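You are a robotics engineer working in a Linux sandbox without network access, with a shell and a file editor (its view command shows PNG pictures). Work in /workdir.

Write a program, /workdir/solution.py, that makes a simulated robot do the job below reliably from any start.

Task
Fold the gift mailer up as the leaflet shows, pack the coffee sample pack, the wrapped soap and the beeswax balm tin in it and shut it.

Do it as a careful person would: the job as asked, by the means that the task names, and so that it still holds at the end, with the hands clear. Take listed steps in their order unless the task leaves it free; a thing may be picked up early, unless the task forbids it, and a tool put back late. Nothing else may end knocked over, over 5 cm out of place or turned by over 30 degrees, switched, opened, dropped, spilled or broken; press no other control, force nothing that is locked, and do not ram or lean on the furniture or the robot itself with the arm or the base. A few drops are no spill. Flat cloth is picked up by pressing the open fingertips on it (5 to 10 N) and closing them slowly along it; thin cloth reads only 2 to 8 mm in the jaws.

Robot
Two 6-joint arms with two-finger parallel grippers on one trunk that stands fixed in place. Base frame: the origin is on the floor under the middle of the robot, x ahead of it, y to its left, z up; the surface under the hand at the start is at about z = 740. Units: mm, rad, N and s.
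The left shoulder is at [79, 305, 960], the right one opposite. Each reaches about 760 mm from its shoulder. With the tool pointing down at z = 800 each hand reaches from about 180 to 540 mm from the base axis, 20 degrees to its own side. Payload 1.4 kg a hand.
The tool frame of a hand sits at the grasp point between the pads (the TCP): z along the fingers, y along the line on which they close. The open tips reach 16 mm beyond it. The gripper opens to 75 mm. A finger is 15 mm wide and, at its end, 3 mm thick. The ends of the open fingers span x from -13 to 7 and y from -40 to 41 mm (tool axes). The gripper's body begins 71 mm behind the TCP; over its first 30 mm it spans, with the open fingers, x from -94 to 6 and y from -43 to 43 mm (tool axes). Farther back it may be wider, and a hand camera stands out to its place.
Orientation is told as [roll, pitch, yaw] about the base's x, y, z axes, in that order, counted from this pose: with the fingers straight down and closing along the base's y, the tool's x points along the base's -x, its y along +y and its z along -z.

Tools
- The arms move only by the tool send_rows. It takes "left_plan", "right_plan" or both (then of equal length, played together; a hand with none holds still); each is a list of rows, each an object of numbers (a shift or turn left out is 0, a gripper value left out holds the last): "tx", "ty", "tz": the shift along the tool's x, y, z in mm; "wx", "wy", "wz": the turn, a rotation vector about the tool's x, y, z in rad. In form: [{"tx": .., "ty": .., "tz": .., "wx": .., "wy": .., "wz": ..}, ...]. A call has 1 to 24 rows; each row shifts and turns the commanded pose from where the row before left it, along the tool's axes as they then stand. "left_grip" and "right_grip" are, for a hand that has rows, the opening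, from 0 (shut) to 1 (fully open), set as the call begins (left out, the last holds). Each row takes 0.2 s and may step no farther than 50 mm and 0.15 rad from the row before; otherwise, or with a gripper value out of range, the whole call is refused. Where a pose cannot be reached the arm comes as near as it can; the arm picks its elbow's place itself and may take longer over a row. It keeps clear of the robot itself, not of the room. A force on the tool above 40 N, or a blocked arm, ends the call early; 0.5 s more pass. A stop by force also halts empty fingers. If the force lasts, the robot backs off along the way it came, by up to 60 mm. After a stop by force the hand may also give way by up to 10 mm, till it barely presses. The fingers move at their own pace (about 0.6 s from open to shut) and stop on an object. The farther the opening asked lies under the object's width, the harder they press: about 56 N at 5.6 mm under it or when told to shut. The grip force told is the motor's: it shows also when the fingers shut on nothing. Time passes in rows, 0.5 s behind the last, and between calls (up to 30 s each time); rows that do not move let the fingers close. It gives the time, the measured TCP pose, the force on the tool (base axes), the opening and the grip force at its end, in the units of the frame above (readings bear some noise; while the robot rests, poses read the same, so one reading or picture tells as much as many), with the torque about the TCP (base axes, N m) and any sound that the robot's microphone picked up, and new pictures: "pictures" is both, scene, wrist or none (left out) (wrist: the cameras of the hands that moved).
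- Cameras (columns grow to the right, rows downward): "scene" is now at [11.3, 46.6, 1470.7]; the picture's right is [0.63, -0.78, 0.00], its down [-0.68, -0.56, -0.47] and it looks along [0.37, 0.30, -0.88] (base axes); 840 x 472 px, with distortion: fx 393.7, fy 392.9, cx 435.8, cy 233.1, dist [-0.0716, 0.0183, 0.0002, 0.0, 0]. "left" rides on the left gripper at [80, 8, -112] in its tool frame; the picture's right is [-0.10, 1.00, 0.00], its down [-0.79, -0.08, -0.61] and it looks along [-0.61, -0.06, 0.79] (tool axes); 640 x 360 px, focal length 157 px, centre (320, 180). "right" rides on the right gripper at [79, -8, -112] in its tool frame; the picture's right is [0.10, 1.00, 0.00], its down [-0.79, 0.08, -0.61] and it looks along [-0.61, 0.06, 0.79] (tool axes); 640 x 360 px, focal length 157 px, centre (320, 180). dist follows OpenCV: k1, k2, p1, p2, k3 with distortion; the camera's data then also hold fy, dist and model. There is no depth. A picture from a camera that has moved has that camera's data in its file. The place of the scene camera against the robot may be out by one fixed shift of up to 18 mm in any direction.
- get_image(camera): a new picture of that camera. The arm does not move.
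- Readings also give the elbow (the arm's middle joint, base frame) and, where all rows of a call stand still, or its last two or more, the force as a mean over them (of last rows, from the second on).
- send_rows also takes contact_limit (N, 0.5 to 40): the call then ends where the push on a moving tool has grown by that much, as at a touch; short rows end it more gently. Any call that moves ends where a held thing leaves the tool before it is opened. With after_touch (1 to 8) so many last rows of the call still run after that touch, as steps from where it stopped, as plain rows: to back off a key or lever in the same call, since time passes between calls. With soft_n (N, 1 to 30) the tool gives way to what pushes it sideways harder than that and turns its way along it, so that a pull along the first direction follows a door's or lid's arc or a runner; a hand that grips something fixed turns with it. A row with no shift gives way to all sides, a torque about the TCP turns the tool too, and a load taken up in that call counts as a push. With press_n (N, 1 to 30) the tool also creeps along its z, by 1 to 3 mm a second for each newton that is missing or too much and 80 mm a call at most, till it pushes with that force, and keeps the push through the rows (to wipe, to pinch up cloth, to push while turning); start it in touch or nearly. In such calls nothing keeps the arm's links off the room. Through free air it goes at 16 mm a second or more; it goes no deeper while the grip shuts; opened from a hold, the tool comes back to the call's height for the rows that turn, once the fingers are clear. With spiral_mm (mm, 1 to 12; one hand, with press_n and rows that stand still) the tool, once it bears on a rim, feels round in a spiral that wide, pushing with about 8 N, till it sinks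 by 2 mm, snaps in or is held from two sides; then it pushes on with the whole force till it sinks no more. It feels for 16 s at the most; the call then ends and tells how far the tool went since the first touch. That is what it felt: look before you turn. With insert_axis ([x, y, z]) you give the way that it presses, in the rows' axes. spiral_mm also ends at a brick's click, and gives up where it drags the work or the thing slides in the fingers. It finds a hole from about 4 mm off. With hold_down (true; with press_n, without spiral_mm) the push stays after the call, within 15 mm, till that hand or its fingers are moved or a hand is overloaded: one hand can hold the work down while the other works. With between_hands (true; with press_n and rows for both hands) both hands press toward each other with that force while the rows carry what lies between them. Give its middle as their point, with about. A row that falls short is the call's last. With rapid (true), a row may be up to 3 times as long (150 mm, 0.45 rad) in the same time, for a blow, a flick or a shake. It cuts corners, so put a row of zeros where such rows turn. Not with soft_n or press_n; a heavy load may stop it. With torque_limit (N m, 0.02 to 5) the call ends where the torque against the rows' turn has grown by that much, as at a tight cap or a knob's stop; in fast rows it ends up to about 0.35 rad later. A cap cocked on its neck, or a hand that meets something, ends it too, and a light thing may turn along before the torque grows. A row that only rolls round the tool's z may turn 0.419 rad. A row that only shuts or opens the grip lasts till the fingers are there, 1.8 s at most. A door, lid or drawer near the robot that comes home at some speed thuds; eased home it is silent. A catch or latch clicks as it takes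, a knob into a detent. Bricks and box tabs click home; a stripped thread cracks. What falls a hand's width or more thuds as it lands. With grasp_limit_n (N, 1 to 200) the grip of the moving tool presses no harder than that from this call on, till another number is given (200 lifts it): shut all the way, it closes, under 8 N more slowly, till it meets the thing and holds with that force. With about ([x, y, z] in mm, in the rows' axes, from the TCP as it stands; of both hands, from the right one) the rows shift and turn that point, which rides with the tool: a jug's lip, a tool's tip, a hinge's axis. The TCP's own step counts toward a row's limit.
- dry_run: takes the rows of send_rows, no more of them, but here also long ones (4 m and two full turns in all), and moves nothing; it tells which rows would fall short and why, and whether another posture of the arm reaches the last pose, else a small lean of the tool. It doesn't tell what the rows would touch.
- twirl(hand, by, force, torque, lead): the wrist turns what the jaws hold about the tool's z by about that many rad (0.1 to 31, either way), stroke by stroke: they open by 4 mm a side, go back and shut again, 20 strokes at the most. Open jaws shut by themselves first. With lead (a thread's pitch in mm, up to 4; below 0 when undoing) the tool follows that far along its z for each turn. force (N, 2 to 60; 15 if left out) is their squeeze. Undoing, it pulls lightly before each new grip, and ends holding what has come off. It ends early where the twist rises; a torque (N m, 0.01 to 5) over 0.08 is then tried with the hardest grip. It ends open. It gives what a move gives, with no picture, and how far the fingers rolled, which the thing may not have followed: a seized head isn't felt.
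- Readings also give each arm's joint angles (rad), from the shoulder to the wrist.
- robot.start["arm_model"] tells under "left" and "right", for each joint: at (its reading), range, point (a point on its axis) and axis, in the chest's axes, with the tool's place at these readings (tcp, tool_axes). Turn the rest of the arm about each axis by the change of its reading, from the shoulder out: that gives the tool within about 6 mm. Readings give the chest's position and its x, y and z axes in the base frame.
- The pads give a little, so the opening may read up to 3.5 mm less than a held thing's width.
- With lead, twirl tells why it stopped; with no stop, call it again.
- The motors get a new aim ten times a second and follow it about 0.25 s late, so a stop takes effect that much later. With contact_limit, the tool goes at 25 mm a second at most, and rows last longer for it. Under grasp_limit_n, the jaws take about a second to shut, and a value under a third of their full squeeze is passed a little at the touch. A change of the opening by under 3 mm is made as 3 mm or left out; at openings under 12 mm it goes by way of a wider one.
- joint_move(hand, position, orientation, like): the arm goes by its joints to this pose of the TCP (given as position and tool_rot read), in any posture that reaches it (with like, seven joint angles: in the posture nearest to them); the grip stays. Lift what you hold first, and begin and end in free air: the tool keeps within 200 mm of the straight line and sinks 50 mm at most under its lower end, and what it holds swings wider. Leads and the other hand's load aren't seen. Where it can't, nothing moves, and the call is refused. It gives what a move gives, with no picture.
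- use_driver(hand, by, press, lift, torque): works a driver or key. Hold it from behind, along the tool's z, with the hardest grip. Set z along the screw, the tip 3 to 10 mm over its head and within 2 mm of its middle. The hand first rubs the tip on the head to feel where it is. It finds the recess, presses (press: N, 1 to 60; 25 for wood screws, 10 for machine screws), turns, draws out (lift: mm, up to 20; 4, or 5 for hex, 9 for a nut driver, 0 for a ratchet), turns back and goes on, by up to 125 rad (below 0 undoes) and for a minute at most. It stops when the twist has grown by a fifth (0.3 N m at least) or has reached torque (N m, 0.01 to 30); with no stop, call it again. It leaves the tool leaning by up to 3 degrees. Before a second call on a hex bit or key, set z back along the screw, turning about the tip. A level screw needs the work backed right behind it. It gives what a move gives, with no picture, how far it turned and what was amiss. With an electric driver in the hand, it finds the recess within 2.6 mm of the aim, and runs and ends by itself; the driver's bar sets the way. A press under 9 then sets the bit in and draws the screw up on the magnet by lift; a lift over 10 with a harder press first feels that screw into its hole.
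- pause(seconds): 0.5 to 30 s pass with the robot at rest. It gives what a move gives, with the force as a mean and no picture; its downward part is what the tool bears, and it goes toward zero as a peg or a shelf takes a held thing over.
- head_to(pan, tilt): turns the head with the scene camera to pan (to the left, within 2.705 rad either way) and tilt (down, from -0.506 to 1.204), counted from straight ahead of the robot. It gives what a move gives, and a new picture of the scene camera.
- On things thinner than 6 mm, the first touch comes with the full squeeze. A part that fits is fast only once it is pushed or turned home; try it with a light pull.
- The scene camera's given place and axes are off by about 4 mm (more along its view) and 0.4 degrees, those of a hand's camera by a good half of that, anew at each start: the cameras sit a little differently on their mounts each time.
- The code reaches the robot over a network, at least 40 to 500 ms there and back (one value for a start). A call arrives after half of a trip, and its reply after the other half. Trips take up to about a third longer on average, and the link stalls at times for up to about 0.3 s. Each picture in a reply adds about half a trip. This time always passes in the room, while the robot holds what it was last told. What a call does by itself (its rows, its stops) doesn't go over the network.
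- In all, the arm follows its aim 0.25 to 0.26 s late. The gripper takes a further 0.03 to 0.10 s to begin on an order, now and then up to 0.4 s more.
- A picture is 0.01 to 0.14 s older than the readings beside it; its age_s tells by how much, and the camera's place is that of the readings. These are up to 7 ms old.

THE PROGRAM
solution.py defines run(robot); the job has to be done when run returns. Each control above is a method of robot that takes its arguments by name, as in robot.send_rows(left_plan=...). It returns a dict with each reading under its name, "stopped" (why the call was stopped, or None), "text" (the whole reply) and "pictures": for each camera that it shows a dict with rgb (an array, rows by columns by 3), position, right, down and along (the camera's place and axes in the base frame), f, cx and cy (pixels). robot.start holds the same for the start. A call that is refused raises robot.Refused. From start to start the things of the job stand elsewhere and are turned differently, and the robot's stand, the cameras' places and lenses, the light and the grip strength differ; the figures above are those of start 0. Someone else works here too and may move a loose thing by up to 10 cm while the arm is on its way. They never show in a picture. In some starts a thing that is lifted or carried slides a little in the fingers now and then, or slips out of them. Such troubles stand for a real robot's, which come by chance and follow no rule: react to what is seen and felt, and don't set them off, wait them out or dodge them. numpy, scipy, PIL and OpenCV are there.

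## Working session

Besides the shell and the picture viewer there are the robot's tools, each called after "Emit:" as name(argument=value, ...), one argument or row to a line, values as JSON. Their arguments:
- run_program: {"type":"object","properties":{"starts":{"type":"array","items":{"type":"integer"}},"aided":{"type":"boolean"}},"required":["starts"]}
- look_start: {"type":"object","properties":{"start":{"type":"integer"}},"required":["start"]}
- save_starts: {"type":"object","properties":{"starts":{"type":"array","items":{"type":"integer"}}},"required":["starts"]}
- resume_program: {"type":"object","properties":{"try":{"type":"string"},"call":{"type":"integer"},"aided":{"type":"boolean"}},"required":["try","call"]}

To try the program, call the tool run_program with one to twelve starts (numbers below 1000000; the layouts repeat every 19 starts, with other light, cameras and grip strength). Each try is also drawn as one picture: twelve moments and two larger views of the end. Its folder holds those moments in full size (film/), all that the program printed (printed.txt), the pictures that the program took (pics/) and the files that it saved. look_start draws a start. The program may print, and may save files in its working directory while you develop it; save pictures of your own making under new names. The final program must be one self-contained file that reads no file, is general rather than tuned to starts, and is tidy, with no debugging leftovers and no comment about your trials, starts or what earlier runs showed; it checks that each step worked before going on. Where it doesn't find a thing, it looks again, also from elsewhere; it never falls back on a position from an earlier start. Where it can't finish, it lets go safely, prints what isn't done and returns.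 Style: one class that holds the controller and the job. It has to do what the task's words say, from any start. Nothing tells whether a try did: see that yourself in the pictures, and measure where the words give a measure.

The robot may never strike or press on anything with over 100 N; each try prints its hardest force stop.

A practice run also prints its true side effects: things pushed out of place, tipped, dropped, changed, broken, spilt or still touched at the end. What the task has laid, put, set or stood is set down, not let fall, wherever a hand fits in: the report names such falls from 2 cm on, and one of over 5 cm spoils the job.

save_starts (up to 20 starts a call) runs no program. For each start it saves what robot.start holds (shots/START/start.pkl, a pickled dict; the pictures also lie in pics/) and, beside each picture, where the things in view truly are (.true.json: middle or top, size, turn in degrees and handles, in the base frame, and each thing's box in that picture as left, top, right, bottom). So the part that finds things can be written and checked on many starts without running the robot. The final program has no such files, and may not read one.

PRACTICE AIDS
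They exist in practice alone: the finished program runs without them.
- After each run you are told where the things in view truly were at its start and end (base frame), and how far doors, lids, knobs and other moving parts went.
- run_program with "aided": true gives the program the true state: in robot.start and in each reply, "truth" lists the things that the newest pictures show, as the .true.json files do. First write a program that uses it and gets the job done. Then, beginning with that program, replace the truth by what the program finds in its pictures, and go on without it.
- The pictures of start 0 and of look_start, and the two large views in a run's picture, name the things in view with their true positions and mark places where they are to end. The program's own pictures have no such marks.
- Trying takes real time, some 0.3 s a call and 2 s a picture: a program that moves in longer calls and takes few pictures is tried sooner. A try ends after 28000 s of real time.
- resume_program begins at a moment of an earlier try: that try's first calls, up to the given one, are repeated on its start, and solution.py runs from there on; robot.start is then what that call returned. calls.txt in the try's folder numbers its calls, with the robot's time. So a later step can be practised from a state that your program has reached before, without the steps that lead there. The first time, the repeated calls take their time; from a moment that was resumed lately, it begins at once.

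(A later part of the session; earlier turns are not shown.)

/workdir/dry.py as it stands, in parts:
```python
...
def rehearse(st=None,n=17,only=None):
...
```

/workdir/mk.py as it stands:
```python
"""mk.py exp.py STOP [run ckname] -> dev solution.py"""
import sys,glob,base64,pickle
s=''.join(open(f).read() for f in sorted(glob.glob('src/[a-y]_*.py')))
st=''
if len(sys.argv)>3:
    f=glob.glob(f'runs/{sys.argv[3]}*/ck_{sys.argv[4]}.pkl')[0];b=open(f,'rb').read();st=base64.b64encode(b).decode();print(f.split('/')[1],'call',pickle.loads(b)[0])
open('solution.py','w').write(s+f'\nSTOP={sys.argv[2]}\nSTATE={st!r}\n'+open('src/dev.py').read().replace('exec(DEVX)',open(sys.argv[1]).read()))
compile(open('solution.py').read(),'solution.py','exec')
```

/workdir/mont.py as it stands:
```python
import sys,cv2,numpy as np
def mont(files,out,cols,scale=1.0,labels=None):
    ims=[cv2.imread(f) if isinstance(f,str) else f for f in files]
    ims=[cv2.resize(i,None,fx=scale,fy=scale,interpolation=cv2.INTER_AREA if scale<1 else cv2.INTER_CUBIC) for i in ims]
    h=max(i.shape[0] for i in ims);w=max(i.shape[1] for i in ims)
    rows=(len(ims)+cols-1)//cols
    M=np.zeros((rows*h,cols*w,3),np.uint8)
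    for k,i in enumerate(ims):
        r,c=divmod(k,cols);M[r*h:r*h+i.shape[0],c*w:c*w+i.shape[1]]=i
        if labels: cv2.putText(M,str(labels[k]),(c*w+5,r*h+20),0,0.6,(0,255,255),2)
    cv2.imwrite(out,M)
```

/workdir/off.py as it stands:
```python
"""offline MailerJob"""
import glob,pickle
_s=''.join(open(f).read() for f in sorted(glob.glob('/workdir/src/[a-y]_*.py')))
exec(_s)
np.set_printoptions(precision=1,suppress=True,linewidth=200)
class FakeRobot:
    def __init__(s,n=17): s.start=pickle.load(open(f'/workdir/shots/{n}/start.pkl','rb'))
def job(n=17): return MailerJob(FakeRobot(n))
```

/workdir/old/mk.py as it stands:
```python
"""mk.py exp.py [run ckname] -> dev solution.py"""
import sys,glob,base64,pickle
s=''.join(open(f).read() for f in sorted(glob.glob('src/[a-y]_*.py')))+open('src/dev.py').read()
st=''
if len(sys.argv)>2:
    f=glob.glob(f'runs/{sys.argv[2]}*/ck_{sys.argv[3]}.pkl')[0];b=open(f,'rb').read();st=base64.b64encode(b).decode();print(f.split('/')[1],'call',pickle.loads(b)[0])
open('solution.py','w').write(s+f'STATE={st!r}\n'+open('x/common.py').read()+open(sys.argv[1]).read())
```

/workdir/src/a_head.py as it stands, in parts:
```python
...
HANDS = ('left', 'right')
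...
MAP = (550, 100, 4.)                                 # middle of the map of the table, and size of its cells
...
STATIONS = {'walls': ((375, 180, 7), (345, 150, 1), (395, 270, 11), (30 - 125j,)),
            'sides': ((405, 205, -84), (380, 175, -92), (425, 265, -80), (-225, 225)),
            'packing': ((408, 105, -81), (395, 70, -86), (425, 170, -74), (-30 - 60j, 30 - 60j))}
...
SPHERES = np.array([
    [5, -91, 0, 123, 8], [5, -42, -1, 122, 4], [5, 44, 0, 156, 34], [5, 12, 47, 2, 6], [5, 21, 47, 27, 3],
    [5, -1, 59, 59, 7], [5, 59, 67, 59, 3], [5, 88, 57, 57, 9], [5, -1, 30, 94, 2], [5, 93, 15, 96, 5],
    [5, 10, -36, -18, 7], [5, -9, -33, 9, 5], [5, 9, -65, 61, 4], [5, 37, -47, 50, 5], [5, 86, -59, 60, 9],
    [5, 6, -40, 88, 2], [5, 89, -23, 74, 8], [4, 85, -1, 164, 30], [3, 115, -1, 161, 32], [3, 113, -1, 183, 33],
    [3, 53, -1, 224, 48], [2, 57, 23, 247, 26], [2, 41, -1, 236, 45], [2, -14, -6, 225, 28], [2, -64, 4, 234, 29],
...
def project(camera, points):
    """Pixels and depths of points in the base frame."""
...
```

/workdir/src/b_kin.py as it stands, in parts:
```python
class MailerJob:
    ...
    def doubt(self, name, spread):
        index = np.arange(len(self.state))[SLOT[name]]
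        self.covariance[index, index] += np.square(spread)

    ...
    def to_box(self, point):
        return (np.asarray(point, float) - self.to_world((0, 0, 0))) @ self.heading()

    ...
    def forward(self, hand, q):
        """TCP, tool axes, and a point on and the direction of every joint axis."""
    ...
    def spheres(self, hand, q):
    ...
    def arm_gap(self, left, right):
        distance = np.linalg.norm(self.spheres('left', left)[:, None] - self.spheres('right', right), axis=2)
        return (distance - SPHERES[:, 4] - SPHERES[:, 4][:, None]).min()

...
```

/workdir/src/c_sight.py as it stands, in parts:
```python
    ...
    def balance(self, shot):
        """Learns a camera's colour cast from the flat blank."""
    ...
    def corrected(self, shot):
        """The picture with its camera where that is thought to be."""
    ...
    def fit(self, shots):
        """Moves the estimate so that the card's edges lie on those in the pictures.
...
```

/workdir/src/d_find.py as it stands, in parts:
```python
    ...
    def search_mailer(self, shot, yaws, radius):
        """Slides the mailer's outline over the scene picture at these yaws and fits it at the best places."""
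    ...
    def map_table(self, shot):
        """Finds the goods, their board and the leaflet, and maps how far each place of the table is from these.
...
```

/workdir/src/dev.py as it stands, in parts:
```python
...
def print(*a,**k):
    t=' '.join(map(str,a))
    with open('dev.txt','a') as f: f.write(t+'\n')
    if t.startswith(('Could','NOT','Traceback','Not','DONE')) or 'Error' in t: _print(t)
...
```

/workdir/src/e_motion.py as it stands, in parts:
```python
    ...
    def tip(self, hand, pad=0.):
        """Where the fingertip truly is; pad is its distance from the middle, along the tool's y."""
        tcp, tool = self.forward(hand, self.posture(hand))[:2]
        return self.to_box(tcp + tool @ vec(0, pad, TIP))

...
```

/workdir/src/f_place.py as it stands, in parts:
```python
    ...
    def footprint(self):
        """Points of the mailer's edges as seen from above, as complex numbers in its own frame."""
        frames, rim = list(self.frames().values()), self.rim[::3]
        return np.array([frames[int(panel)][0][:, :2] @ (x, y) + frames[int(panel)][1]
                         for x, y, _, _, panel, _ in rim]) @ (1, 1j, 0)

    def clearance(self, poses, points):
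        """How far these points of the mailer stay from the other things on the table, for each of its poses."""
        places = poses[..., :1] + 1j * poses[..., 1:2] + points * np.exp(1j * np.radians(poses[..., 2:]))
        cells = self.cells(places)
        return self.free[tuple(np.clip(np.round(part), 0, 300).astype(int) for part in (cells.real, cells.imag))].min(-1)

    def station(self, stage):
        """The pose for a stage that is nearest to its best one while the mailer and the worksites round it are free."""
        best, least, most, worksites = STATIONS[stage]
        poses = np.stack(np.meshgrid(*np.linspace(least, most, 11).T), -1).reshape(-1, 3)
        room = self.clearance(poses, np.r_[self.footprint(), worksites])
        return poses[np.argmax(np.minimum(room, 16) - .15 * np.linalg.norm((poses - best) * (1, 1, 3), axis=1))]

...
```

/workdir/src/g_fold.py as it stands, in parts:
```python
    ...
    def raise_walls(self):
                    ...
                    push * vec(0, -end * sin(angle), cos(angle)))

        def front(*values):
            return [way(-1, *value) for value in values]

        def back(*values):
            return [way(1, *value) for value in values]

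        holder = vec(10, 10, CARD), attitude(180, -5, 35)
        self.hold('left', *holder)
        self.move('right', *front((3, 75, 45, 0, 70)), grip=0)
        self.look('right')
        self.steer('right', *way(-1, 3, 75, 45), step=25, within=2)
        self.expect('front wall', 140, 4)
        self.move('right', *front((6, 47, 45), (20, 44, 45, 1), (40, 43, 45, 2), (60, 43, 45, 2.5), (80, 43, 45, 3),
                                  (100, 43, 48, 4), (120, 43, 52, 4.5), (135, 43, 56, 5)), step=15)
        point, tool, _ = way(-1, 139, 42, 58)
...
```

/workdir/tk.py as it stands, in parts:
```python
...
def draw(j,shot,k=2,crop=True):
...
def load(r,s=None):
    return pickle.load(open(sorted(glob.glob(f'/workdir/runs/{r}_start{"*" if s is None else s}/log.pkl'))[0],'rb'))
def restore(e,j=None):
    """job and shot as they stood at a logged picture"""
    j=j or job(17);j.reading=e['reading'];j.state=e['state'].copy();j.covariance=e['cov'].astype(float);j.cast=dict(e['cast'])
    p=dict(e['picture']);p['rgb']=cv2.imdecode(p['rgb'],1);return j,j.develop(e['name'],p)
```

```bash
cd /workdir && cat > t31.py <<'E'
from dry import *
import sys
j=rehearse()
for st,a,b,state,op,hs in j.paths:
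    if sys.argv[1] not in st: continue
    g=min(j.arm_gap(*[a[h]+f*(b[h]-a[h]) for h in HANDS]) for f in np.linspace(0,1,6)[1:])
    if g<28:
        j.state=state;d=np.linalg.norm(j.spheres('left',b['left'])[:,None]-j.spheres('right',b['right']),axis=2)-SPHERES[:,4]-SPHERES[:,4][:,None]
        print(round(g),hs,[j.to_box(j.forward(h,b[h])[0]).round() for h in HANDS],np.unravel_index(d.argmin(),d.shape))
E
python t31.py raise | cut -c1-170
```

```text
23 ['right'] [array([ 9., 19., 16.]), array([ 25., -53.,  54.])] (np.int64(13), np.int64(3))
12 ['right'] [array([ 9., 19., 16.]), array([ 25., -40.,  48.])] (np.int64(13), np.int64(3))
8 ['right'] [array([ 9., 19., 16.]), array([ 25., -32.,  41.])] (np.int64(13), np.int64(3))
8 ['right'] [array([ 9., 19., 16.]), array([ 25., -31.,  37.])] (np.int64(13), np.int64(3))
9 ['right'] [array([ 9., 19., 16.]), array([ 25., -31.,  37.])] (np.int64(13), np.int64(3))
9 ['left'] [array([ 9., 19., 16.]), array([ 25., -31.,  37.])] (np.int64(13), np.int64(3))
9 ['left'] [array([ 9., 19., 21.]), array([ 25., -31.,  37.])] (np.int64(13), np.int64(3))
7 ['left'] [array([  9.,  19., 106.]), array([ 25., -31.,  37.])] (np.int64(10), np.int64(5))
4 ['left'] [array([  9., -51., 186.]), array([ 25., -31.,  37.])] (np.int64(3), np.int64(5))
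26 ['left'] [array([25., 68., 54.]), array([ 25., -31.,  37.])] (np.int64(10), np.int64(3))
12 ['left'] [array([25., 52., 55.]), array([ 25., -31.,  37.])] (np.int64(10), np.int64(3))
9 ['left'] [array([25., 37., 51.]), array([ 25., -31.,  37.])] (np.int64(10), np.int64(3))
10 ['left'] [array([25., 28., 44.]), array([ 25., -31.,  37.])] (np.int64(10), np.int64(3))
15 ['left'] [array([25., 26., 41.]), array([ 25., -31.,  37.])] (np.int64(11), np.int64(3))
11 ['left'] [array([25., 34., 49.]), array([ 25., -31.,  37.])] (np.int64(10), np.int64(3))
9 ['left'] [array([25., 52., 55.]), array([ 25., -31.,  37.])] (np.int64(10), np.int64(3))
16 ['left'] [array([25., 75., 52.]), array([ 25., -31.,  37.])] (np.int64(10), np.int64(3))
```

```bash
cd /workdir && sed -i 's/holder = vec(10, 10, CARD), attitude(180, -5, 35)/holder = vec(-15, 10, CARD), attitude(180, -5, 35)/' src/g_fold.py && python mk.py y/run.py 14 && cat > lg.sh <<'E'
#!/bin/bash
# lg.sh RUN START [from-pattern]: condensed log
awk -v p="${3:-.}" '$0~p{f=1} f' runs/$1_start$2/dev.txt | grep -v "^== check\|^locate\|^tips\|held thing" | awk '!/^ look/ || /\(/ || /tilt/ || / 0\.[0-7]/' | sed 's/box \[ */[/; s/err \[[^]]*\]//; s/\.\( \|\]\)/\1/g' | tr -s ' ' | cut -c1-${4:-150}
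E
chmod +x lg.sh
```

```text
(no output)
```

Emit:
run_program(
  starts=[1,2,8,16,4,6],
  aided=true,
)

```text
start 1: the program ran to its end; ended at 1028 s after 539 calls; force stops 0; side effects: none; picture: runs/089_start1/film.png
truly, at the start (base frame, mm): gift mailer middle [327.0, 201.0, 741.0], turned -146.0 degrees; coffee sample pack middle [460.0, -103.0, 756.0], turned -82.0 degrees; gift mailer inside top [329.0, 197.0, 743.0], turned -146.0 degrees; wrapped soap middle [374.0, -114.0, 756.0], turned -82.0 degrees; beeswax balm tin middle [302.0, -124.0, 756.0], turned -82.0 degrees; gift mailer front wall middle [285.0, 263.0, 741.0], turned to 0.0 degrees (shut 90.0, open 0.0); gift mailer back wall middle [369.0, 138.0, 741.0], turned to -0.0 degrees (shut 90.0, open 0.0); gift mailer left outer wall middle [423.0, 264.0, 741.0], turned to -0.0 degrees (shut 90.0, open 0.0); gift mailer left front ear middle [374.0, 321.0, 741.0], turned to -0.0 degrees (shut 90.0, open 0.0); gift mailer left back ear middle [456.0, 198.0, 741.0], turned to 0.0 degrees (shut 90.0, open 0.0); gift mailer right outer wall middle [231.0, 137.0, 741.0], turned to -0.0 degrees (shut 90.0, open 0.0); gift mailer left wall top middle [448.0, 281.0, 741.0], turned to -0.0 degrees (shut 90.0, open 0.0); gift mailer right front ear middle [198.0, 204.0, 741.0], turned to -0.0 degrees (shut 90.0, open 0.0); gift mailer right back ear middle [280.0, 80.0, 741.0], turned to 0.0 degrees (shut 90.0, open 0.0); gift mailer lid middle [410.0, 76.0, 741.0], turned to -0.0 degrees (shut 90.0, open 0.0); gift mailer right wall top middle [206.0, 120.0, 741.0], turned to -0.0 degrees (shut 90.0, open 0.0)
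truly, at the end (base frame, mm): gift mailer middle [415.0, 196.0, 741.0], turned -82.0 degrees; coffee sample pack middle [460.0, -103.0, 756.0], turned -82.0 degrees; gift mailer inside top [419.0, 197.0, 743.0], turned -82.0 degrees; wrapped soap middle [374.0, -114.0, 756.0], turned -82.0 degrees; beeswax balm tin middle [302.0, -124.0, 756.0], turned -82.0 degrees; gift mailer left lid wing middle [466.0, 301.0, 841.0], turned to 1.4 degrees (shut 90.0, open 0.0); gift mailer left inner wall middle [396.0, 325.0, 780.0], turned to 74.0 degrees (shut 90.0, open 0.0); goods board middle [386.0, -113.0, 744.0], turned -82.0 degrees; gift mailer left wall top middle [394.0, 337.0, 756.0], turned to 37.2 degrees (shut 90.0, open 0.0); gift mailer right lid wing middle [495.0, 111.0, 841.0], turned to -0.7 degrees (shut 90.0, open 0.0); gift mailer tuck flap middle [482.0, 206.0, 909.0], turned to 25.2 degrees (shut 90.0, open 0.0); gift mailer left front ear middle [365.0, 276.0, 772.0], turned to 86.8 degrees (shut 90.0, open 0.0); gift mailer left back ear middle [435.0, 288.0, 770.0], turned to 82.5 degrees (shut 90.0, open 0.0); gift mailer right inner wall middle [440.0, 24.0, 742.0], turned to 0.0 degrees (shut 90.0, open 0.0); gift mailer left outer wall middle [398.0, 309.0, 747.0], turned to 12.5 degrees (shut 90.0, open 0.0); gift mailer right front ear middle [390.0, 104.0, 772.0], turned to 81.9 degrees (shut 90.0, open 0.0)
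truly, parts that move: gift mailer front wall turns from 90 (shut) to 0 (open) degrees: 0 at the start, 0 to 139.1 on the way, 70.2 at the end; gift mailer back wall turns from 90 (shut) to 0 (open) degrees: -0 at the start, -0 to 137.2 on the way, 79.7 at the end; gift mailer left outer wall turns from 90 (shut) to 0 (open) degrees: -0 at the start, -0 to 90.5 on the way, 12.5 at the end; gift mailer left front ear turns from 90 (shut) to 0 (open) degrees: -0 at the start, -6.3 to 152.8 on the way, 86.8 at the end; gift mailer left back ear turns from 90 (shut) to 0 (open) degrees: 0 at the start, -1.1 to 141 on the way, 82.5 at the end; gift mailer right outer wall turns from 90 (shut) to 0 (open) degrees: -0 at the start, -0 to 0.9 on the way, 0.5 at the end; gift mailer left wall top turns from 90 (shut) to 0 (open) degrees: -0 at the start, -0.1 to 72.8 on the way, 37.2 at the end; gift mailer right front ear turns from 90 (shut) to 0 (open) degrees: -0 at the start, -6.3 to 140.5 on the way, 81.9 at the end
NOT DONE five tries to roll the left side wall have failed

start 2: the program ran to its end; ended at 1102 s after 591 calls; force stops 0; side effects: none; picture: runs/089_start2/film.png
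truly, at the start (base frame, mm): gift mailer middle [369.0, 198.0, 741.0], turned -104.0 degrees; coffee sample pack middle [403.0, -112.0, 756.0], turned -2.0 degrees; gift mailer inside top [373.0, 197.0, 743.0], turned -104.0 degrees; wrapped soap middle [400.0, -199.0, 756.0], turned -2.0 degrees; beeswax balm tin middle [398.0, -272.0, 756.0], turned -2.0 degrees; gift mailer right outer wall middle [342.0, 86.0, 741.0], turned to -0.0 degrees (shut 90.0, open 0.0); gift mailer right front ear middle [272.0, 113.0, 741.0], turned to -0.0 degrees (shut 90.0, open 0.0); gift mailer right wall top middle [335.0, 58.0, 741.0], turned to -0.0 degrees (shut 90.0, open 0.0); gift mailer right inner wall middle [328.0, 29.0, 741.0], turned to 0.0 degrees (shut 90.0, open 0.0); goods board middle [400.0, -187.0, 744.0], turned -2.0 degrees; gift mailer right back ear middle [416.0, 77.0, 741.0], turned to 0.0 degrees (shut 90.0, open 0.0); gift mailer front wall middle [296.0, 216.0, 741.0], turned to 0.0 degrees (shut 90.0, open 0.0); gift mailer back wall middle [443.0, 180.0, 741.0], turned to -0.0 degrees (shut 90.0, open 0.0); gift mailer right lid wing middle [492.0, 69.0, 741.0], turned to 0.0 degrees (shut 90.0, open 0.0); gift mailer lid middle [515.0, 162.0, 741.0], turned to -0.0 degrees (shut 90.0, open 0.0); gift mailer left front ear middle [323.0, 319.0, 741.0], turned to -0.0 degrees (shut 90.0, open 0.0)
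truly, at the end (base frame, mm): gift mailer middle [422.0, 199.0, 741.0], turned -84.0 degrees; coffee sample pack middle [403.0, -112.0, 756.0], turned -2.0 degrees; gift mailer inside top [426.0, 199.0, 743.0], turned -84.0 degrees; wrapped soap middle [400.0, -199.0, 756.0], turned -2.0 degrees; beeswax balm tin middle [398.0, -272.0, 756.0], turned -2.0 degrees; gift mailer left lid wing middle [476.0, 301.0, 841.0], turned to 0.1 degrees (shut 90.0, open 0.0); gift mailer left inner wall middle [409.0, 329.0, 780.0], turned to 72.7 degrees (shut 90.0, open 0.0); gift mailer left wall top middle [408.0, 341.0, 756.0], turned to 36.4 degrees (shut 90.0, open 0.0); gift mailer tuck flap middle [485.0, 205.0, 910.0], turned to 22.6 degrees (shut 90.0, open 0.0); gift mailer left front ear middle [377.0, 281.0, 772.0], turned to 86.0 degrees (shut 90.0, open 0.0); goods board middle [400.0, -187.0, 744.0], turned -2.0 degrees; gift mailer right lid wing middle [495.0, 110.0, 841.0], turned to -0.5 degrees (shut 90.0, open 0.0); gift mailer left outer wall middle [411.0, 313.0, 747.0], turned to 12.7 degrees (shut 90.0, open 0.0); gift mailer left back ear middle [446.0, 288.0, 769.0], turned to 86.0 degrees (shut 90.0, open 0.0); gift mailer right inner wall middle [440.0, 26.0, 743.0], turned to 0.0 degrees (shut 90.0, open 0.0); gift mailer right front ear middle [394.0, 107.0, 772.0], turned to 80.2 degrees (shut 90.0, open 0.0)
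truly, parts that move: gift mailer right outer wall turns from 90 (shut) to 0 (open) degrees: -0 at the start, -0 to 1 on the way, 0.7 at the end; gift mailer right front ear turns from 90 (shut) to 0 (open) degrees: -0 at the start, -4.3 to 138.4 on the way, 80.2 at the end; gift mailer right wall top turns from 90 (shut) to 0 (open) degrees: -0 at the start, -0 to 0.2 on the way, 0.1 at the end; gift mailer right inner wall turns from 90 (shut) to 0 (open) degrees: 0 at the start, 0 to 0 on the way, 0 at the end; gift mailer right back ear turns from 90 (shut) to 0 (open) degrees: 0 at the start, -6.4 to 142.5 on the way, 83.6 at the end; gift mailer front wall turns from 90 (shut) to 0 (open) degrees: 0 at the start, 0 to 137.8 on the way, 71.4 at the end; gift mailer back wall turns from 90 (shut) to 0 (open) degrees: -0 at the start, -0 to 139 on the way, 81.2 at the end; gift mailer right lid wing turns from 90 (shut) to 0 (open) degrees: 0 at the start, -4.1 to 1.4 on the way, -0.5 at the end
NOT DONE five tries to roll the left side wall have failed

start 8: the program ran to its end; ended at 979 s after 510 calls; force stops 0; side effects: none; picture: runs/089_start8/film.png
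truly, at the start (base frame, mm): gift mailer middle [394.0, 220.0, 741.0], turned -130.0 degrees; coffee sample pack middle [405.0, -133.0, 756.0], turned 83.0 degrees; gift mailer inside top [397.0, 217.0, 743.0], turned -130.0 degrees; wrapped soap middle [491.0, -144.0, 756.0], turned 83.0 degrees; beeswax balm tin middle [563.0, -153.0, 756.0], turned 83.0 degrees; gift mailer right front ear middle [269.0, 186.0, 741.0], turned to -0.0 degrees (shut 90.0, open 0.0); gift mailer right outer wall middle [320.0, 132.0, 741.0], turned to -0.0 degrees (shut 90.0, open 0.0); gift mailer right wall top middle [301.0, 109.0, 741.0], turned to -0.0 degrees (shut 90.0, open 0.0); gift mailer right inner wall middle [282.0, 87.0, 741.0], turned to 0.0 degrees (shut 90.0, open 0.0); gift mailer front wall middle [337.0, 268.0, 741.0], turned to 0.0 degrees (shut 90.0, open 0.0); gift mailer right back ear middle [383.0, 91.0, 741.0], turned to 0.0 degrees (shut 90.0, open 0.0); gift mailer back wall middle [452.0, 171.0, 741.0], turned to -0.0 degrees (shut 90.0, open 0.0); gift mailer right lid wing middle [447.0, 50.0, 741.0], turned to 0.0 degrees (shut 90.0, open 0.0); gift mailer left front ear middle [406.0, 349.0, 741.0], turned to -0.0 degrees (shut 90.0, open 0.0); gift mailer left outer wall middle [468.0, 308.0, 741.0], turned to -0.0 degrees (shut 90.0, open 0.0); gift mailer lid middle [509.0, 124.0, 741.0], turned to -0.0 degrees (shut 90.0, open 0.0)
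truly, at the end (base frame, mm): gift mailer middle [384.0, 193.0, 741.0], turned -81.0 degrees; coffee sample pack middle [405.0, -133.0, 756.0], turned 83.0 degrees; gift mailer inside top [388.0, 194.0, 743.0], turned -81.0 degrees; wrapped soap middle [491.0, -144.0, 756.0], turned 83.0 degrees; beeswax balm tin middle [563.0, -153.0, 756.0], turned 83.0 degrees; gift mailer left lid wing middle [419.0, 296.0, 842.0], turned to 0.1 degrees (shut 90.0, open 0.0); gift mailer right lid wing middle [450.0, 107.0, 842.0], turned to -0.2 degrees (shut 90.0, open 0.0); gift mailer left wall top middle [370.0, 277.0, 796.0], turned to 73.1 degrees (shut 90.0, open 0.0); gift mailer tuck flap middle [425.0, 200.0, 910.0], turned to 24.2 degrees (shut 90.0, open 0.0); gift mailer right inner wall middle [412.0, 22.0, 742.0], turned to 0.0 degrees (shut 90.0, open 0.0); goods board middle [479.0, -143.0, 744.0], turned 83.0 degrees; gift mailer left outer wall middle [370.0, 280.0, 768.0], turned to 89.7 degrees (shut 90.0, open 0.0); gift mailer left inner wall middle [371.0, 274.0, 771.0], turned to 105.8 degrees (shut 90.0, open 0.0); gift mailer right wall top middle [408.0, 50.0, 742.0], turned to -0.1 degrees (shut 90.0, open 0.0); gift mailer left front ear middle [339.0, 272.0, 769.0], turned to 89.4 degrees (shut 90.0, open 0.0); gift mailer right front ear middle [367.0, 104.0, 769.0], turned to 88.6 degrees (shut 90.0, open 0.0)
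truly, parts that move: gift mailer right front ear turns from 90 (shut) to 0 (open) degrees: -0 at the start, -14.1 to 150.7 on the way, 88.6 at the end; gift mailer right outer wall turns from 90 (shut) to 0 (open) degrees: -0 at the start, -0 to 1.2 on the way, 0.6 at the end; gift mailer right wall top turns from 90 (shut) to 0 (open) degrees: -0 at the start, -0.1 to -0 on the way, -0.1 at the end; gift mailer right inner wall turns from 90 (shut) to 0 (open) degrees: 0 at the start, 0 to 0.1 on the way, 0 at the end; gift mailer front wall turns from 90 (shut) to 0 (open) degrees: 0 at the start, 0 to 143.2 on the way, 81.5 at the end; gift mailer right back ear turns from 90 (shut) to 0 (open) degrees: 0 at the start, -3.9 to 142.7 on the way, 84 at the end; gift mailer back wall turns from 90 (shut) to 0 (open) degrees: -0 at the start, -0 to 137.3 on the way, 88.4 at the end; gift mailer right lid wing turns from 90 (shut) to 0 (open) degrees: 0 at the start, -1.3 to 0.5 on the way, -0.2 at the end
NOT DONE five tries to roll the left side wall have failed

start 16: the program ran to its end; ended at 1041 s after 499 calls; force stops 0; side effects: none; picture: runs/089_start16/film.png
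truly, at the start (base frame, mm): gift mailer middle [337.0, 110.0, 741.0], turned 139.0 degrees; coffee sample pack middle [479.0, -204.0, 756.0], turned -86.0 degrees; gift mailer inside top [334.0, 106.0, 743.0], turned 139.0 degrees; wrapped soap middle [392.0, -211.0, 756.0], turned -86.0 degrees; beeswax balm tin middle [319.0, -217.0, 756.0], turned -86.0 degrees; gift mailer back wall middle [288.0, 52.0, 741.0], turned to -0.0 degrees (shut 90.0, open 0.0); goods board middle [404.0, -210.0, 744.0], turned -86.0 degrees; gift mailer left back ear middle [369.0, -16.0, 741.0], turned to 0.0 degrees (shut 90.0, open 0.0); gift mailer front wall middle [386.0, 167.0, 741.0], turned to 0.0 degrees (shut 90.0, open 0.0); gift mailer left outer wall middle [424.0, 35.0, 741.0], turned to -0.0 degrees (shut 90.0, open 0.0); gift mailer lid middle [240.0, -4.0, 741.0], turned to -0.0 degrees (shut 90.0, open 0.0); gift mailer right back ear middle [208.0, 122.0, 741.0], turned to 0.0 degrees (shut 90.0, open 0.0); gift mailer right outer wall middle [250.0, 184.0, 741.0], turned to -0.0 degrees (shut 90.0, open 0.0); gift mailer left wall top middle [447.0, 15.0, 741.0], turned to -0.0 degrees (shut 90.0, open 0.0); gift mailer left lid wing middle [312.0, -67.0, 741.0], turned to 0.0 degrees (shut 90.0, open 0.0); gift mailer left front ear middle [466.0, 97.0, 741.0], turned to -0.0 degrees (shut 90.0, open 0.0)
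truly, at the end (base frame, mm): gift mailer middle [414.0, 191.0, 741.0], turned -87.0 degrees; coffee sample pack middle [479.0, -204.0, 756.0], turned -86.0 degrees; gift mailer inside top [418.0, 191.0, 743.0], turned -87.0 degrees; wrapped soap middle [392.0, -211.0, 756.0], turned -86.0 degrees; beeswax balm tin middle [319.0, -217.0, 756.0], turned -86.0 degrees; gift mailer left lid wing middle [476.0, 290.0, 841.0], turned to 0.1 degrees (shut 90.0, open 0.0); gift mailer left inner wall middle [408.0, 322.0, 780.0], turned to 70.5 degrees (shut 90.0, open 0.0); gift mailer right lid wing middle [485.0, 98.0, 841.0], turned to -0.4 degrees (shut 90.0, open 0.0); gift mailer left wall top middle [408.0, 333.0, 756.0], turned to 38.1 degrees (shut 90.0, open 0.0); gift mailer right inner wall middle [423.0, 17.0, 743.0], turned to -0.0 degrees (shut 90.0, open 0.0); gift mailer left front ear middle [373.0, 275.0, 772.0], turned to 85.9 degrees (shut 90.0, open 0.0); gift mailer right wall top middle [421.0, 46.0, 742.0], turned to 0.2 degrees (shut 90.0, open 0.0); gift mailer right front ear middle [381.0, 102.0, 772.0], turned to 85.2 degrees (shut 90.0, open 0.0); gift mailer tuck flap middle [483.0, 194.0, 910.0], turned to 21.6 degrees (shut 90.0, open 0.0); goods board middle [404.0, -210.0, 744.0], turned -86.0 degrees; gift mailer left outer wall middle [409.0, 305.0, 747.0], turned to 12.7 degrees (shut 90.0, open 0.0)
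truly, parts that move: gift mailer back wall turns from 90 (shut) to 0 (open) degrees: -0 at the start, -0 to 136.4 on the way, 79.6 at the end; gift mailer left back ear turns from 90 (shut) to 0 (open) degrees: 0 at the start, -1.2 to 143.2 on the way, 84.3 at the end; gift mailer front wall turns from 90 (shut) to 0 (open) degrees: 0 at the start, 0 to 142.7 on the way, 71.3 at the end; gift mailer left outer wall turns from 90 (shut) to 0 (open) degrees: -0 at the start, -0 to 90.5 on the way, 12.7 at the end; gift mailer lid turns from 90 (shut) to 0 (open) degrees: -0 at the start, -1.4 to 13.2 on the way, 1.4 at the end; gift mailer right back ear turns from 90 (shut) to 0 (open) degrees: 0 at the start, -2.6 to 140.9 on the way, 83 at the end; gift mailer right outer wall turns from 90 (shut) to 0 (open) degrees: -0 at the start, -0 to 1 on the way, 0.6 at the end; gift mailer left wall top turns from 90 (shut) to 0 (open) degrees: -0 at the start, -0.1 to 73.8 on the way, 38.1 at the end
NOT DONE five tries to roll the left side wall have failed

start 4: the program ran to its end; ended at 300 s after 132 calls; force stops 1, the hardest at 40 N; side effects: none; picture: runs/089_start4/film.png
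truly, at the start (base frame, mm): gift mailer middle [348.0, 231.0, 741.0], turned -36.0 degrees; coffee sample pack middle [321.0, -233.0, 756.0], turned -178.0 degrees; gift mailer inside top [351.0, 234.0, 743.0], turned -36.0 degrees; wrapped soap middle [318.0, -146.0, 756.0], turned -178.0 degrees; beeswax balm tin middle [316.0, -73.0, 756.0], turned -178.0 degrees; goods board middle [319.0, -158.0, 744.0], turned -178.0 degrees; gift mailer front wall middle [304.0, 170.0, 741.0], turned to 0.0 degrees (shut 90.0, open 0.0); gift mailer right front ear middle [390.0, 108.0, 741.0], turned to -0.0 degrees (shut 90.0, open 0.0); gift mailer right outer wall middle [441.0, 163.0, 741.0], turned to -0.0 degrees (shut 90.0, open 0.0); gift mailer right wall top middle [465.0, 145.0, 741.0], turned to -0.0 degrees (shut 90.0, open 0.0); gift mailer right inner wall middle [489.0, 128.0, 741.0], turned to 0.0 degrees (shut 90.0, open 0.0); gift mailer back wall middle [393.0, 292.0, 741.0], turned to -0.0 degrees (shut 90.0, open 0.0); gift mailer right back ear middle [478.0, 228.0, 741.0], turned to 0.0 degrees (shut 90.0, open 0.0); gift mailer left front ear middle [219.0, 234.0, 741.0], turned to -0.0 degrees (shut 90.0, open 0.0); gift mailer left outer wall middle [256.0, 299.0, 741.0], turned to -0.0 degrees (shut 90.0, open 0.0); gift mailer left back ear middle [307.0, 353.0, 741.0], turned to 0.0 degrees (shut 90.0, open 0.0)
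truly, at the end (base frame, mm): gift mailer middle [333.0, 177.0, 741.0], turned 3.0 degrees; coffee sample pack middle [321.0, -233.0, 756.0], turned -178.0 degrees; gift mailer inside top [333.0, 181.0, 743.0], turned 3.0 degrees; wrapped soap middle [318.0, -146.0, 756.0], turned -178.0 degrees; beeswax balm tin middle [316.0, -73.0, 756.0], turned -178.0 degrees; gift mailer tuck flap middle [323.0, 361.0, 842.0], turned to 22.1 degrees (shut 90.0, open 0.0); gift mailer right lid wing middle [421.0, 317.0, 794.0], turned to 0.7 degrees (shut 90.0, open 0.0); gift mailer lid middle [325.0, 312.0, 793.0], turned to 11.6 degrees (shut 90.0, open 0.0); goods board middle [319.0, -158.0, 744.0], turned -178.0 degrees; gift mailer left lid wing middle [230.0, 306.0, 794.0], turned to 0.1 degrees (shut 90.0, open 0.0); gift mailer front wall middle [338.0, 105.0, 752.0], turned to 24.0 degrees (shut 90.0, open 0.0); gift mailer right front ear middle [443.0, 112.0, 752.0], turned to 0.1 degrees (shut 90.0, open 0.0); gift mailer left front ear middle [232.0, 100.0, 752.0], turned to 0.6 degrees (shut 90.0, open 0.0); gift mailer back wall middle [329.0, 250.0, 753.0], turned to 25.8 degrees (shut 90.0, open 0.0); gift mailer right back ear middle [435.0, 255.0, 752.0], turned to 0.0 degrees (shut 90.0, open 0.0); gift mailer left back ear middle [223.0, 243.0, 752.0], turned to 0.1 degrees (shut 90.0, open 0.0)
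truly, parts that move: gift mailer front wall turns from 90 (shut) to 0 (open) degrees: 0 at the start, 0 to 58.3 on the way, 24 at the end; gift mailer right front ear turns from 90 (shut) to 0 (open) degrees: -0 at the start, -0 to 0.1 on the way, 0.1 at the end; gift mailer right outer wall turns from 90 (shut) to 0 (open) degrees: -0 at the start, -0 to 4.4 on the way, 0.3 at the end; gift mailer right wall top turns from 90 (shut) to 0 (open) degrees: -0 at the start, -0 to -0 on the way, -0 at the end; gift mailer right inner wall turns from 90 (shut) to 0 (open) degrees: 0 at the start, 0 to 0 on the way, -0 at the end; gift mailer back wall turns from 90 (shut) to 0 (open) degrees: -0 at the start, -0 to 49.7 on the way, 25.8 at the end; gift mailer right back ear turns from 90 (shut) to 0 (open) degrees: 0 at the start, 0 to 0 on the way, 0 at the end; gift mailer left front ear turns from 90 (shut) to 0 (open) degrees: -0 at the start, -0 to 0.6 on the way, 0.6 at the end
Could not prise up the tuck flap this time: an arm was stopped.
NOT DONE the mailer is not to be seen

start 6: the program ran to its end; ended at 331 s after 159 calls; force stops 0; side effects: none; picture: runs/089_start6/film.png
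truly, at the start (base frame, mm): gift mailer middle [431.0, 188.0, 741.0], turned -157.0 degrees; coffee sample pack middle [626.0, -140.0, 756.0], turned -88.0 degrees; gift mailer inside top [433.0, 184.0, 743.0], turned -157.0 degrees; wrapped soap middle [539.0, -143.0, 756.0], turned -88.0 degrees; beeswax balm tin middle [466.0, -146.0, 756.0], turned -88.0 degrees; gift mailer right wall top middle [298.0, 130.0, 741.0], turned to -0.0 degrees (shut 90.0, open 0.0); gift mailer right outer wall middle [326.0, 142.0, 741.0], turned to -0.0 degrees (shut 90.0, open 0.0); gift mailer right inner wall middle [272.0, 119.0, 741.0], turned to -0.0 degrees (shut 90.0, open 0.0); gift mailer right front ear middle [304.0, 214.0, 741.0], turned to -0.0 degrees (shut 90.0, open 0.0); gift mailer right back ear middle [363.0, 78.0, 741.0], turned to 0.0 degrees (shut 90.0, open 0.0); gift mailer front wall middle [401.0, 257.0, 741.0], turned to 0.0 degrees (shut 90.0, open 0.0); gift mailer back wall middle [461.0, 119.0, 741.0], turned to -0.0 degrees (shut 90.0, open 0.0); gift mailer right lid wing middle [403.0, 12.0, 741.0], turned to 0.0 degrees (shut 90.0, open 0.0); gift mailer lid middle [491.0, 51.0, 741.0], turned to -0.0 degrees (shut 90.0, open 0.0); gift mailer left front ear middle [499.0, 298.0, 741.0], turned to -0.0 degrees (shut 90.0, open 0.0); gift mailer left outer wall middle [537.0, 234.0, 741.0], turned to -0.0 degrees (shut 90.0, open 0.0)
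truly, at the end (base frame, mm): gift mailer middle [367.0, 202.0, 772.0], turned 5.0 degrees; coffee sample pack middle [626.0, -140.0, 756.0], turned -88.0 degrees; gift mailer inside top [366.0, 206.0, 771.0], turned 5.0 degrees; wrapped soap middle [539.0, -143.0, 756.0], turned -88.0 degrees; beeswax balm tin middle [466.0, -146.0, 756.0], turned -88.0 degrees; gift mailer tuck flap middle [348.0, 400.0, 785.0], turned to 25.4 degrees (shut 90.0, open 0.0); gift mailer lid middle [354.0, 338.0, 756.0], turned to 17.7 degrees (shut 90.0, open 0.0); gift mailer right lid wing middle [450.0, 348.0, 756.0], turned to 0.1 degrees (shut 90.0, open 0.0); gift mailer front wall middle [371.0, 160.0, 829.0], turned to 42.9 degrees (shut 90.0, open 0.0); gift mailer left lid wing middle [258.0, 330.0, 756.0], turned to 0.1 degrees (shut 90.0, open 0.0); gift mailer left front ear middle [265.0, 151.0, 828.0], turned to 0.6 degrees (shut 90.0, open 0.0); gift mailer right front ear middle [476.0, 170.0, 828.0], turned to 1.3 degrees (shut 90.0, open 0.0); gift mailer back wall middle [361.0, 267.0, 742.0], turned to 37.9 degrees (shut 90.0, open 0.0); gift mailer right back ear middle [466.0, 275.0, 742.0], turned to 0.7 degrees (shut 90.0, open 0.0); goods board middle [551.0, -143.0, 744.0], turned -88.0 degrees; gift mailer left back ear middle [255.0, 255.0, 742.0], turned to 0.4 degrees (shut 90.0, open 0.0)
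truly, parts that move: gift mailer right wall top turns from 90 (shut) to 0 (open) degrees: -0 at the start, -0.3 to -0 on the way, -0.3 at the end; gift mailer right outer wall turns from 90 (shut) to 0 (open) degrees: -0 at the start, -0 to 1.5 on the way, 0.2 at the end; gift mailer right inner wall turns from 90 (shut) to 0 (open) degrees: -0 at the start, -0.2 to 0.1 on the way, -0.2 at the end; gift mailer right front ear turns from 90 (shut) to 0 (open) degrees: -0 at the start, -0 to 1.4 on the way, 1.3 at the end; gift mailer right back ear turns from 90 (shut) to 0 (open) degrees: 0 at the start, 0 to 0.8 on the way, 0.7 at the end; gift mailer front wall turns from 90 (shut) to 0 (open) degrees: 0 at the start, 0 to 56.4 on the way, 42.9 at the end; gift mailer back wall turns from 90 (shut) to 0 (open) degrees: -0 at the start, -0 to 83.3 on the way, 37.9 at the end; gift mailer right lid wing turns from 90 (shut) to 0 (open) degrees: 0 at the start, 0 to 0.1 on the way, 0.1 at the end
Could not raise the walls this time: the mailer does not show where it should be.
Could not raise the walls this time: the left hand cannot reach [236. -34. 950.].
Could not raise the walls this time: the left hand cannot reach [236. -34. 950.].
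Could not raise the walls this time: the left hand cannot reach [236. -34. 950.].
NOT DONE five tries to raise the walls have failed
```

```bash
cd /workdir; ./lg.sh 089 1 "raise the" | head -32; ./lg.sh 089 8 "raise the" | head -60
```

```text
-- raise the walls
 look 92 l 0.99 [374 168 6] 
 look 96 r 0.99 [374 169 6] 
 look 103 l 0.97 [374 169 6] rfe=-3(-7)
 survey 116 0.98 [371 187 9] fw=83 bw=77 tf=25 
-- fold in the right ears
 look 119 l 0.99 [371 187 9] 
 survey 129 1.00 [419 210 -84] tf=25 
 look 131 l 0.84 [419 210 -84] 
 look 135 r 0.99 [419 210 -84] 
ear [-1 1.6 -1.1] [ 61 -30.7 19.8]
 look 145 r 0.98 [419 210 -84] fw=77(80)
ear [-0.4 -2.5 -2.8] [60.4 32.8 22.9]
 survey 159 0.97 [419 210 -84] tf=25 
-- fold in the left ears
ear [-0.6 0.8 -0.7] [-59.3 -30.6 20.2]
 look 175 l 0.75 [419 210 -84] fw=75(78)
ear [ 1 -0 -0.1] [-60.9 33.9 23.1]
 survey 188 0.97 [419 210 -84] tf=25 lfe=89 lbe=82(87) 
-- roll the left side wall
 look 190 r 0.99 [419 210 -84] 
 look 200 l 0.96 [424 209 -84] l=0(4)
 look 207 l 0.92 [425 207 -84] lbe=82(86) low=8(11) lwt=5(0) liw=4(0)
lock [-84.9 3.9 9.8] 9.4 5.7
lock [-85.5 -1.1 6.8] 9.0 4.4
lock [-86.7 -8.7 3.3] 9.0 15.5
lock [-85.5 0.2 5.8] 9.4 3.3
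 survey 259 0.97 [421 209 -84] tf=25 lfe=88(92) lbe=82(89) low=51 lwt=38(53) liw=72(58) 
-- roll the left side wall
 look 261 r 0.99 [420 209 -84] lwt=38(53)
 look 272 l 0.96 [420 207 -85] lwt=38(52)
 look 278 l 0.79 [418 204 -85] low=50(24) lwt=38(54) liw=72(57)
-- raise the walls
 survey 99 0.98 [362 186 4] fw=86 bw=79 tf=24 
-- fold in the right ears
 survey 113 0.99 [411 207 -83] tf=24 
ear [ 0.6 1.9 -2.3] [ 59.3 -30.7 20.7]
 look 130 r 0.98 [411 207 -83] fw=77(81)
ear [ 0.9 -2.5 -3.3] [59.1 32.6 23.1]
 survey 144 0.99 [412 207 -83] tf=24 
-- fold in the left ears
ear [1.9 2 0.5] [-61.9 -31.8 19 ]
ear [ 2.5 -0.1 -1 ] [-62.5 33.3 23.5]
 survey 175 0.99 [412 207 -83] tf=24 lfe=91 lbe=84(88) 
-- roll the left side wall
 look 195 l 0.98 [410 203 -83] lbe=84(88) low=9(12) lwt=5(-0) liw=5(-0)
lock [-87.4 1.3 7.6] 9.4 4.0
lock [-87.7 -8.1 3.4] 9.4 0.4
lock [-86.6 8.6 18.7] 8.4 55.2
lock [-87.2 3.5 12.4] 9.1 9.7
 survey 246 0.98 [407 204 -83] tf=24 lfe=89(78) low=90 lwt=71(80) liw=107(81) 
-- roll the left side wall
 look 259 l 0.89 [402 202 -82] tilt 1 
 look 266 l 0.81 [397 199 -83] lfe=90(78) low=90(20) lwt=71(79) liw=107(82)
lock [-84.8 -10 2.3] 9.4 1.8
lock [-86 1.8 17.3] 8.4 55.1
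lock [-84.9 4.1 11.4] 9.1 7.8
lock [-85.9 3.3 9.3] 9.4 5.3
 survey 315 0.98 [397 199 -82] tf=24 lfe=89 low=90 lwt=73(91) liw=106(97) 
-- roll the left side wall
 look 325 l 0.92 [396 198 -82] 
 look 331 l 0.86 [394 195 -82] lfe=89(93) low=90(20) lwt=73(91) liw=106(98)
lock [-85.1 -7.9 2.5] 9.4 1.6
lock [-85.1 -2 3.5] 9.4 2.7
lock [-85.5 6 12.9] 9.1 8.3
lock [-85.3 4 10.1] 9.4 5.3
 survey 377 0.98 [392 196 -81] tf=24 lfe=89(94) low=90 lwt=73(91) liw=106(97) rfe=89 
-- roll the left side wall
 look 387 l 0.92 [392 196 -82] tilt 1 
 look 395 l 0.87 [391 194 -82] lfe=89(94) low=90(20) lwt=73(91) liw=106(98)
lock [-85.9 -7.7 2.2] 9.4 1.5
lock [-86 5.2 12.3] 9.1 6.9
lock [-86.1 6.5 11.8] 9.1 8.5
lock [-86.1 3.3 9.7] 9.4 4.8
 survey 444 0.98 [391 195 -81] tf=24 lfe=89(78) low=90 lwt=74(90) liw=105(97) rfe=89 
-- roll the left side wall
 look 455 l 0.89 [388 195 -81] tilt 1 
 look 463 l 0.85 [386 192 -81] lfe=89(78) low=90(20) lwt=74(91) liw=105(98)
lock [-85.2 -5 2.5] 9.4 1.3
lock [-85.3 -0.6 5.2] 9.4 2.4
lock [-85.4 8 21.2] 8.8 24.0
lock [-85.5 6.5 12.1] 9.1 6.9
 survey 510 0.98 [384 193 -81] tf=24 lfe=89(78) low=90 lwt=73(91) liw=106(98) rfe=89 
-- roll the left side wall
NOT DONE five tries to roll the left side wall have failed
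```

```bash
cd /workdir && ./lg.sh 089 4 | head -40; echo; ./lg.sh 089 6 | head -40
```

```text
-- prise up the front wall
 survey 14 0.99 [336 268 2] 
 survey 23 0.99 [337 258 3] 
edge 52.7 58.0 13.9
 survey 39 0.98 [337 258 3] 
-- prise up the front wall
edge 52.7 52.2 15.7
 survey 55 0.98 [337 256 4] 
-- prise up the tuck flap
!! 61 ['stopped in row 19 (right hand): the arm was blocked; the commanded pose is now the measured one']
!! 62 ['stopped in row 8 (right hand): the arm was blocked; the commanded pose is now the measured one']
Could not prise up the tuck flap this time: an arm was stopped.
 survey 70 0.98 [333 261 4] 
-- prise up the tuck flap
edge 46.89999999999998 49.0 16.6
 look 83 l 0.99 [333 263 4] 
 survey 87 0.98 [333 263 4] tf=26(33) 
-- raise the walls
 look 89 l 1.00 [333 263 4] 
 look 101 l 0.97 [333 263 4] fw=24(127) lfe=1(-8) rfe=0(-8)
!! 109 ['stopped in row 13 (left hand): the force on the tool passed its limit at 40 N (the readings are from after the']
 survey 132 0.65 [333 177 3] fw=24(82) bw=26(78) l=12(-0) tf=22(28) 
NOT DONE the mailer is not to be seen

-- prise up the front wall
 survey 14 0.99 [441 191 -134] 
 look 17 l r 0.99 [441 191 -134] 
 survey 23 0.99 [376 186 -97] 
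 look 26 l r 0.99 [376 186 -97] 
 survey 32 0.99 [358 180 -46] 
 look 35 l r 0.99 [358 180 -46] 
 survey 41 0.99 [365 185 -5] 
 look 44 l r 1.00 [365 185 -5] 
 survey 50 0.98 [367 177 3] 
 look 52 l 0.99 [367 177 3] 
edge 52.7 49.3 16.0
 look 62 l 0.99 [367 175 3] fw=25(22)
 survey 66 0.98 [367 175 3] fw=25 
-- prise up the tuck flap
 look 68 l 1.00 [367 175 3] 
edge 46.89999999999998 42.3 15.5
 look 78 l 1.00 [367 177 3] tf=25(21)
 survey 82 0.99 [367 177 3] fw=25 tf=25 
-- raise the walls
 look 88 r 0.99 [367 177 3] 
 look 95 l 0.90 [366 196 7] tilt 1 fw=42(149) lfe=0(-5) rfe=0(-7)
 survey 108 0.96 [368 184 4] fw=39 bw=43(52) l=20(3) tf=26(38) 
-- raise the walls
 look 110 l 0.80 [368 184 4] bw=43(52) l=20(4) tf=26(38)
 look 114 r 0.94 [368 185 4] bw=38(51) l=18(5)
 look 121 l 0.48 [367 201 6] tilt 36 fw=43(140) bw=38(51) l=18(5) tf=25(38) lfe=1(-8) rfe=1(-8)
Could not raise the walls this time: the mailer does not show where it should be.
 survey 133 0.82 [367 198 5] tilt 38 bw=38(51) l=18(5) tf=25(38) lfe=1(-6) 
-- raise the walls
Could not raise the walls this time: the left hand cannot reach [236 -34 950].
 survey 140 0.79 [367 202 5] tilt 38 fw=43(143) bw=38(51) l=18(5) tf=25(38) lfe=1(-5) rfe=1(-4) 
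-- raise the walls
Could not raise the walls this time: the left hand cannot reach [236 -34 950].
 survey 152 0.82 [367 198 5] tilt 38 bw=38(51) l=18(5) tf=25(38) lfe=1(-5) 
-- raise the walls
Could not raise the walls this time: the left hand cannot reach [236 -34 950].
 survey 159 0.79 [367 202 5] tilt 38 fw=43(143) bw=38(51) l=18(5) tf=25(38) lfe=1(-5) rfe=1(-3) 
-- raise the walls
NOT DONE five tries to raise the walls have failed
```

```bash
cd /workdir && cat > sh.py <<'E'
"""sh.py RUN START n[:cam]... -> v/a.png with overlays"""
from tk import *
import sys
L=load(sys.argv[1],sys.argv[2]);ims=[];j=job(17)
for n in sys.argv[3:]:
    e=[e for e in L if e['n']==int(n)][0];j,s=restore(e,j);j.doubt('box',(3,3,2));j.fit([s]);ims.append(cv2.resize(draw(j,s),(640,360)))
    print(n,e['name'],[f"{h[0]} {j.tip(h).round()}" for h in HANDS])
mont(ims,'v/a.png',2)
E
python sh.py 089 6 88 95; cp v/a.png v/b.png; python sh.py 089 4 93 101; python -c "
import cv2,numpy as np
cv2.imwrite('v/a.png',np.vstack([cv2.imread('v/b.png'),cv2.imread('v/a.png')]))"; sed -n '89,95p' runs/089_start6/calls.txt
```

```text
88 right ['l [-14.   9.  -0.]', 'r [  31. -128.   74.]']
95 left ['l [ 42. 252.  78.]', 'r [ 23. -48.   3.]']
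93 right ['l [-8.  9.  4.]', 'r [  25. -132.   72.]']
101 left ['l [ 33. 265.  68.]', 'r [ 15. -34.  -4.]']
89 168.1 s send_rows
90 169.1 s send_rows
91 173.0 s send_rows
92 175.1 s send_rows
93 178.1 s send_rows
94 180.7 s send_rows
95 180.9 s get_image
```

```bash
cd /workdir && cat > t32.py <<'E'
from tk import *
import sys
ims=[]
for s in sys.argv[2:]:
    L=load(sys.argv[1],s);j,sh=restore(L[0]);j.search_mailer(sh,np.arange(-180,180,4),300);j.balance(sh);j.map_table(sh)
    im=sh['rgb'][...,::-1].copy();cam=j.corrected(sh)
    for c in cv2.findContours(np.uint8(j.free<0),0,2)[0]:
        P=np.c_[(c[:,0,::-1]-150)*4+MAP[:2],np.full(len(c),740)];cv2.polylines(im,[np.int32(project(cam,P)[0])],True,(0,0,255),1)
    g=j.station('walls');print(g,j.clearance(np.array([g,STATIONS['walls'][0]]),j.footprint()))
    p=g[0]+1j*g[1]+j.footprint()*np.exp(1j*np.radians(g[2]))
    for q in project(cam,np.c_[p.real,p.imag,np.full(len(p),740)])[0]: cv2.circle(im,np.int32(q),1,(0,255,0),-1)
    ims.append(im)
mont(ims,'v/a.png',2)
E
python t32.py 089 4; sed -n '57,63p' runs/089_start4/calls.txt; python - <<'E'
from tk import *
W=pickle.load(open('runs/089_start4/ways.pkl','rb'));L=load('089',4);j,_=restore([e for e in L if e['n']<=58][-1])
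for st,n,h,way,pad in W:
    if n==60 and h=='right': print(n,way[0],way[1][:,2].round(2).tolist(),way[2])
print(j['box'],j.reading['right_position'],j.reading['left_position'],j.reading['right_joint angles'])
E
```

```text
57 119.8 s get_image
58 120.0 s get_image
59 121.7 s send_rows
60 125.2 s send_rows
61 130.5 s send_rows
62 133.3 s send_rows
63 134.2 s send_rows
60 [ 30.  -15.    2.7] [0.38, 0.56, -0.74] [-4.   2.2 -9. ]
60 [ 30.  -15.    2.7] [0.35, 0.57, -0.74] [-4.   2.2 -9. ]
60 [ 30.  -15.    2.7] [0.34, 0.58, -0.74] [-4.   2.2 -9. ]
60 [ 30.  -15.    2.7] [0.34, 0.58, -0.74] [-4.4  1.5 -9. ]
60 [ 30.  -15.    2.7] [0.34, 0.58, -0.74] [-4.3  1.5 -9. ]
60 [ 30.  -15.    2.7] [0.34, 0.57, -0.74] [-4.3  1.6 -9. ]
60 [ 30.  -15.    2.7] [0.35, 0.57, -0.74] [-4.3  1.6 -9. ]
60 [ 30.  -15.    2.7] [0.35, 0.57, -0.74] [ 3.8 -2.5 -9. ]
60 [ 30.  -15.    2.7] [0.36, 0.56, -0.74] [ 3.9 -2.5 -9. ]
60 [ 30.  -15.    2.7] [0.39, 0.55, -0.74] [ 3.9 -2.5 -9. ]
[350.2 258.    3.5] [369.7, 221.6, 841.4] [352.5, 476.0, 847.9] [1.124, 0.887, 0.0, 1.332, 0.239, 1.63, -1.506]Traceback (most recent call last):
  File "/workdir/t32.py", line 7, in <module>
    for c in cv2.findContours(np.uint8(j.free<0),0,2)[0]:
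                                       ^^^^^^^^
TypeError: '<' not supported between instances of 'NoneType' and 'int'
```

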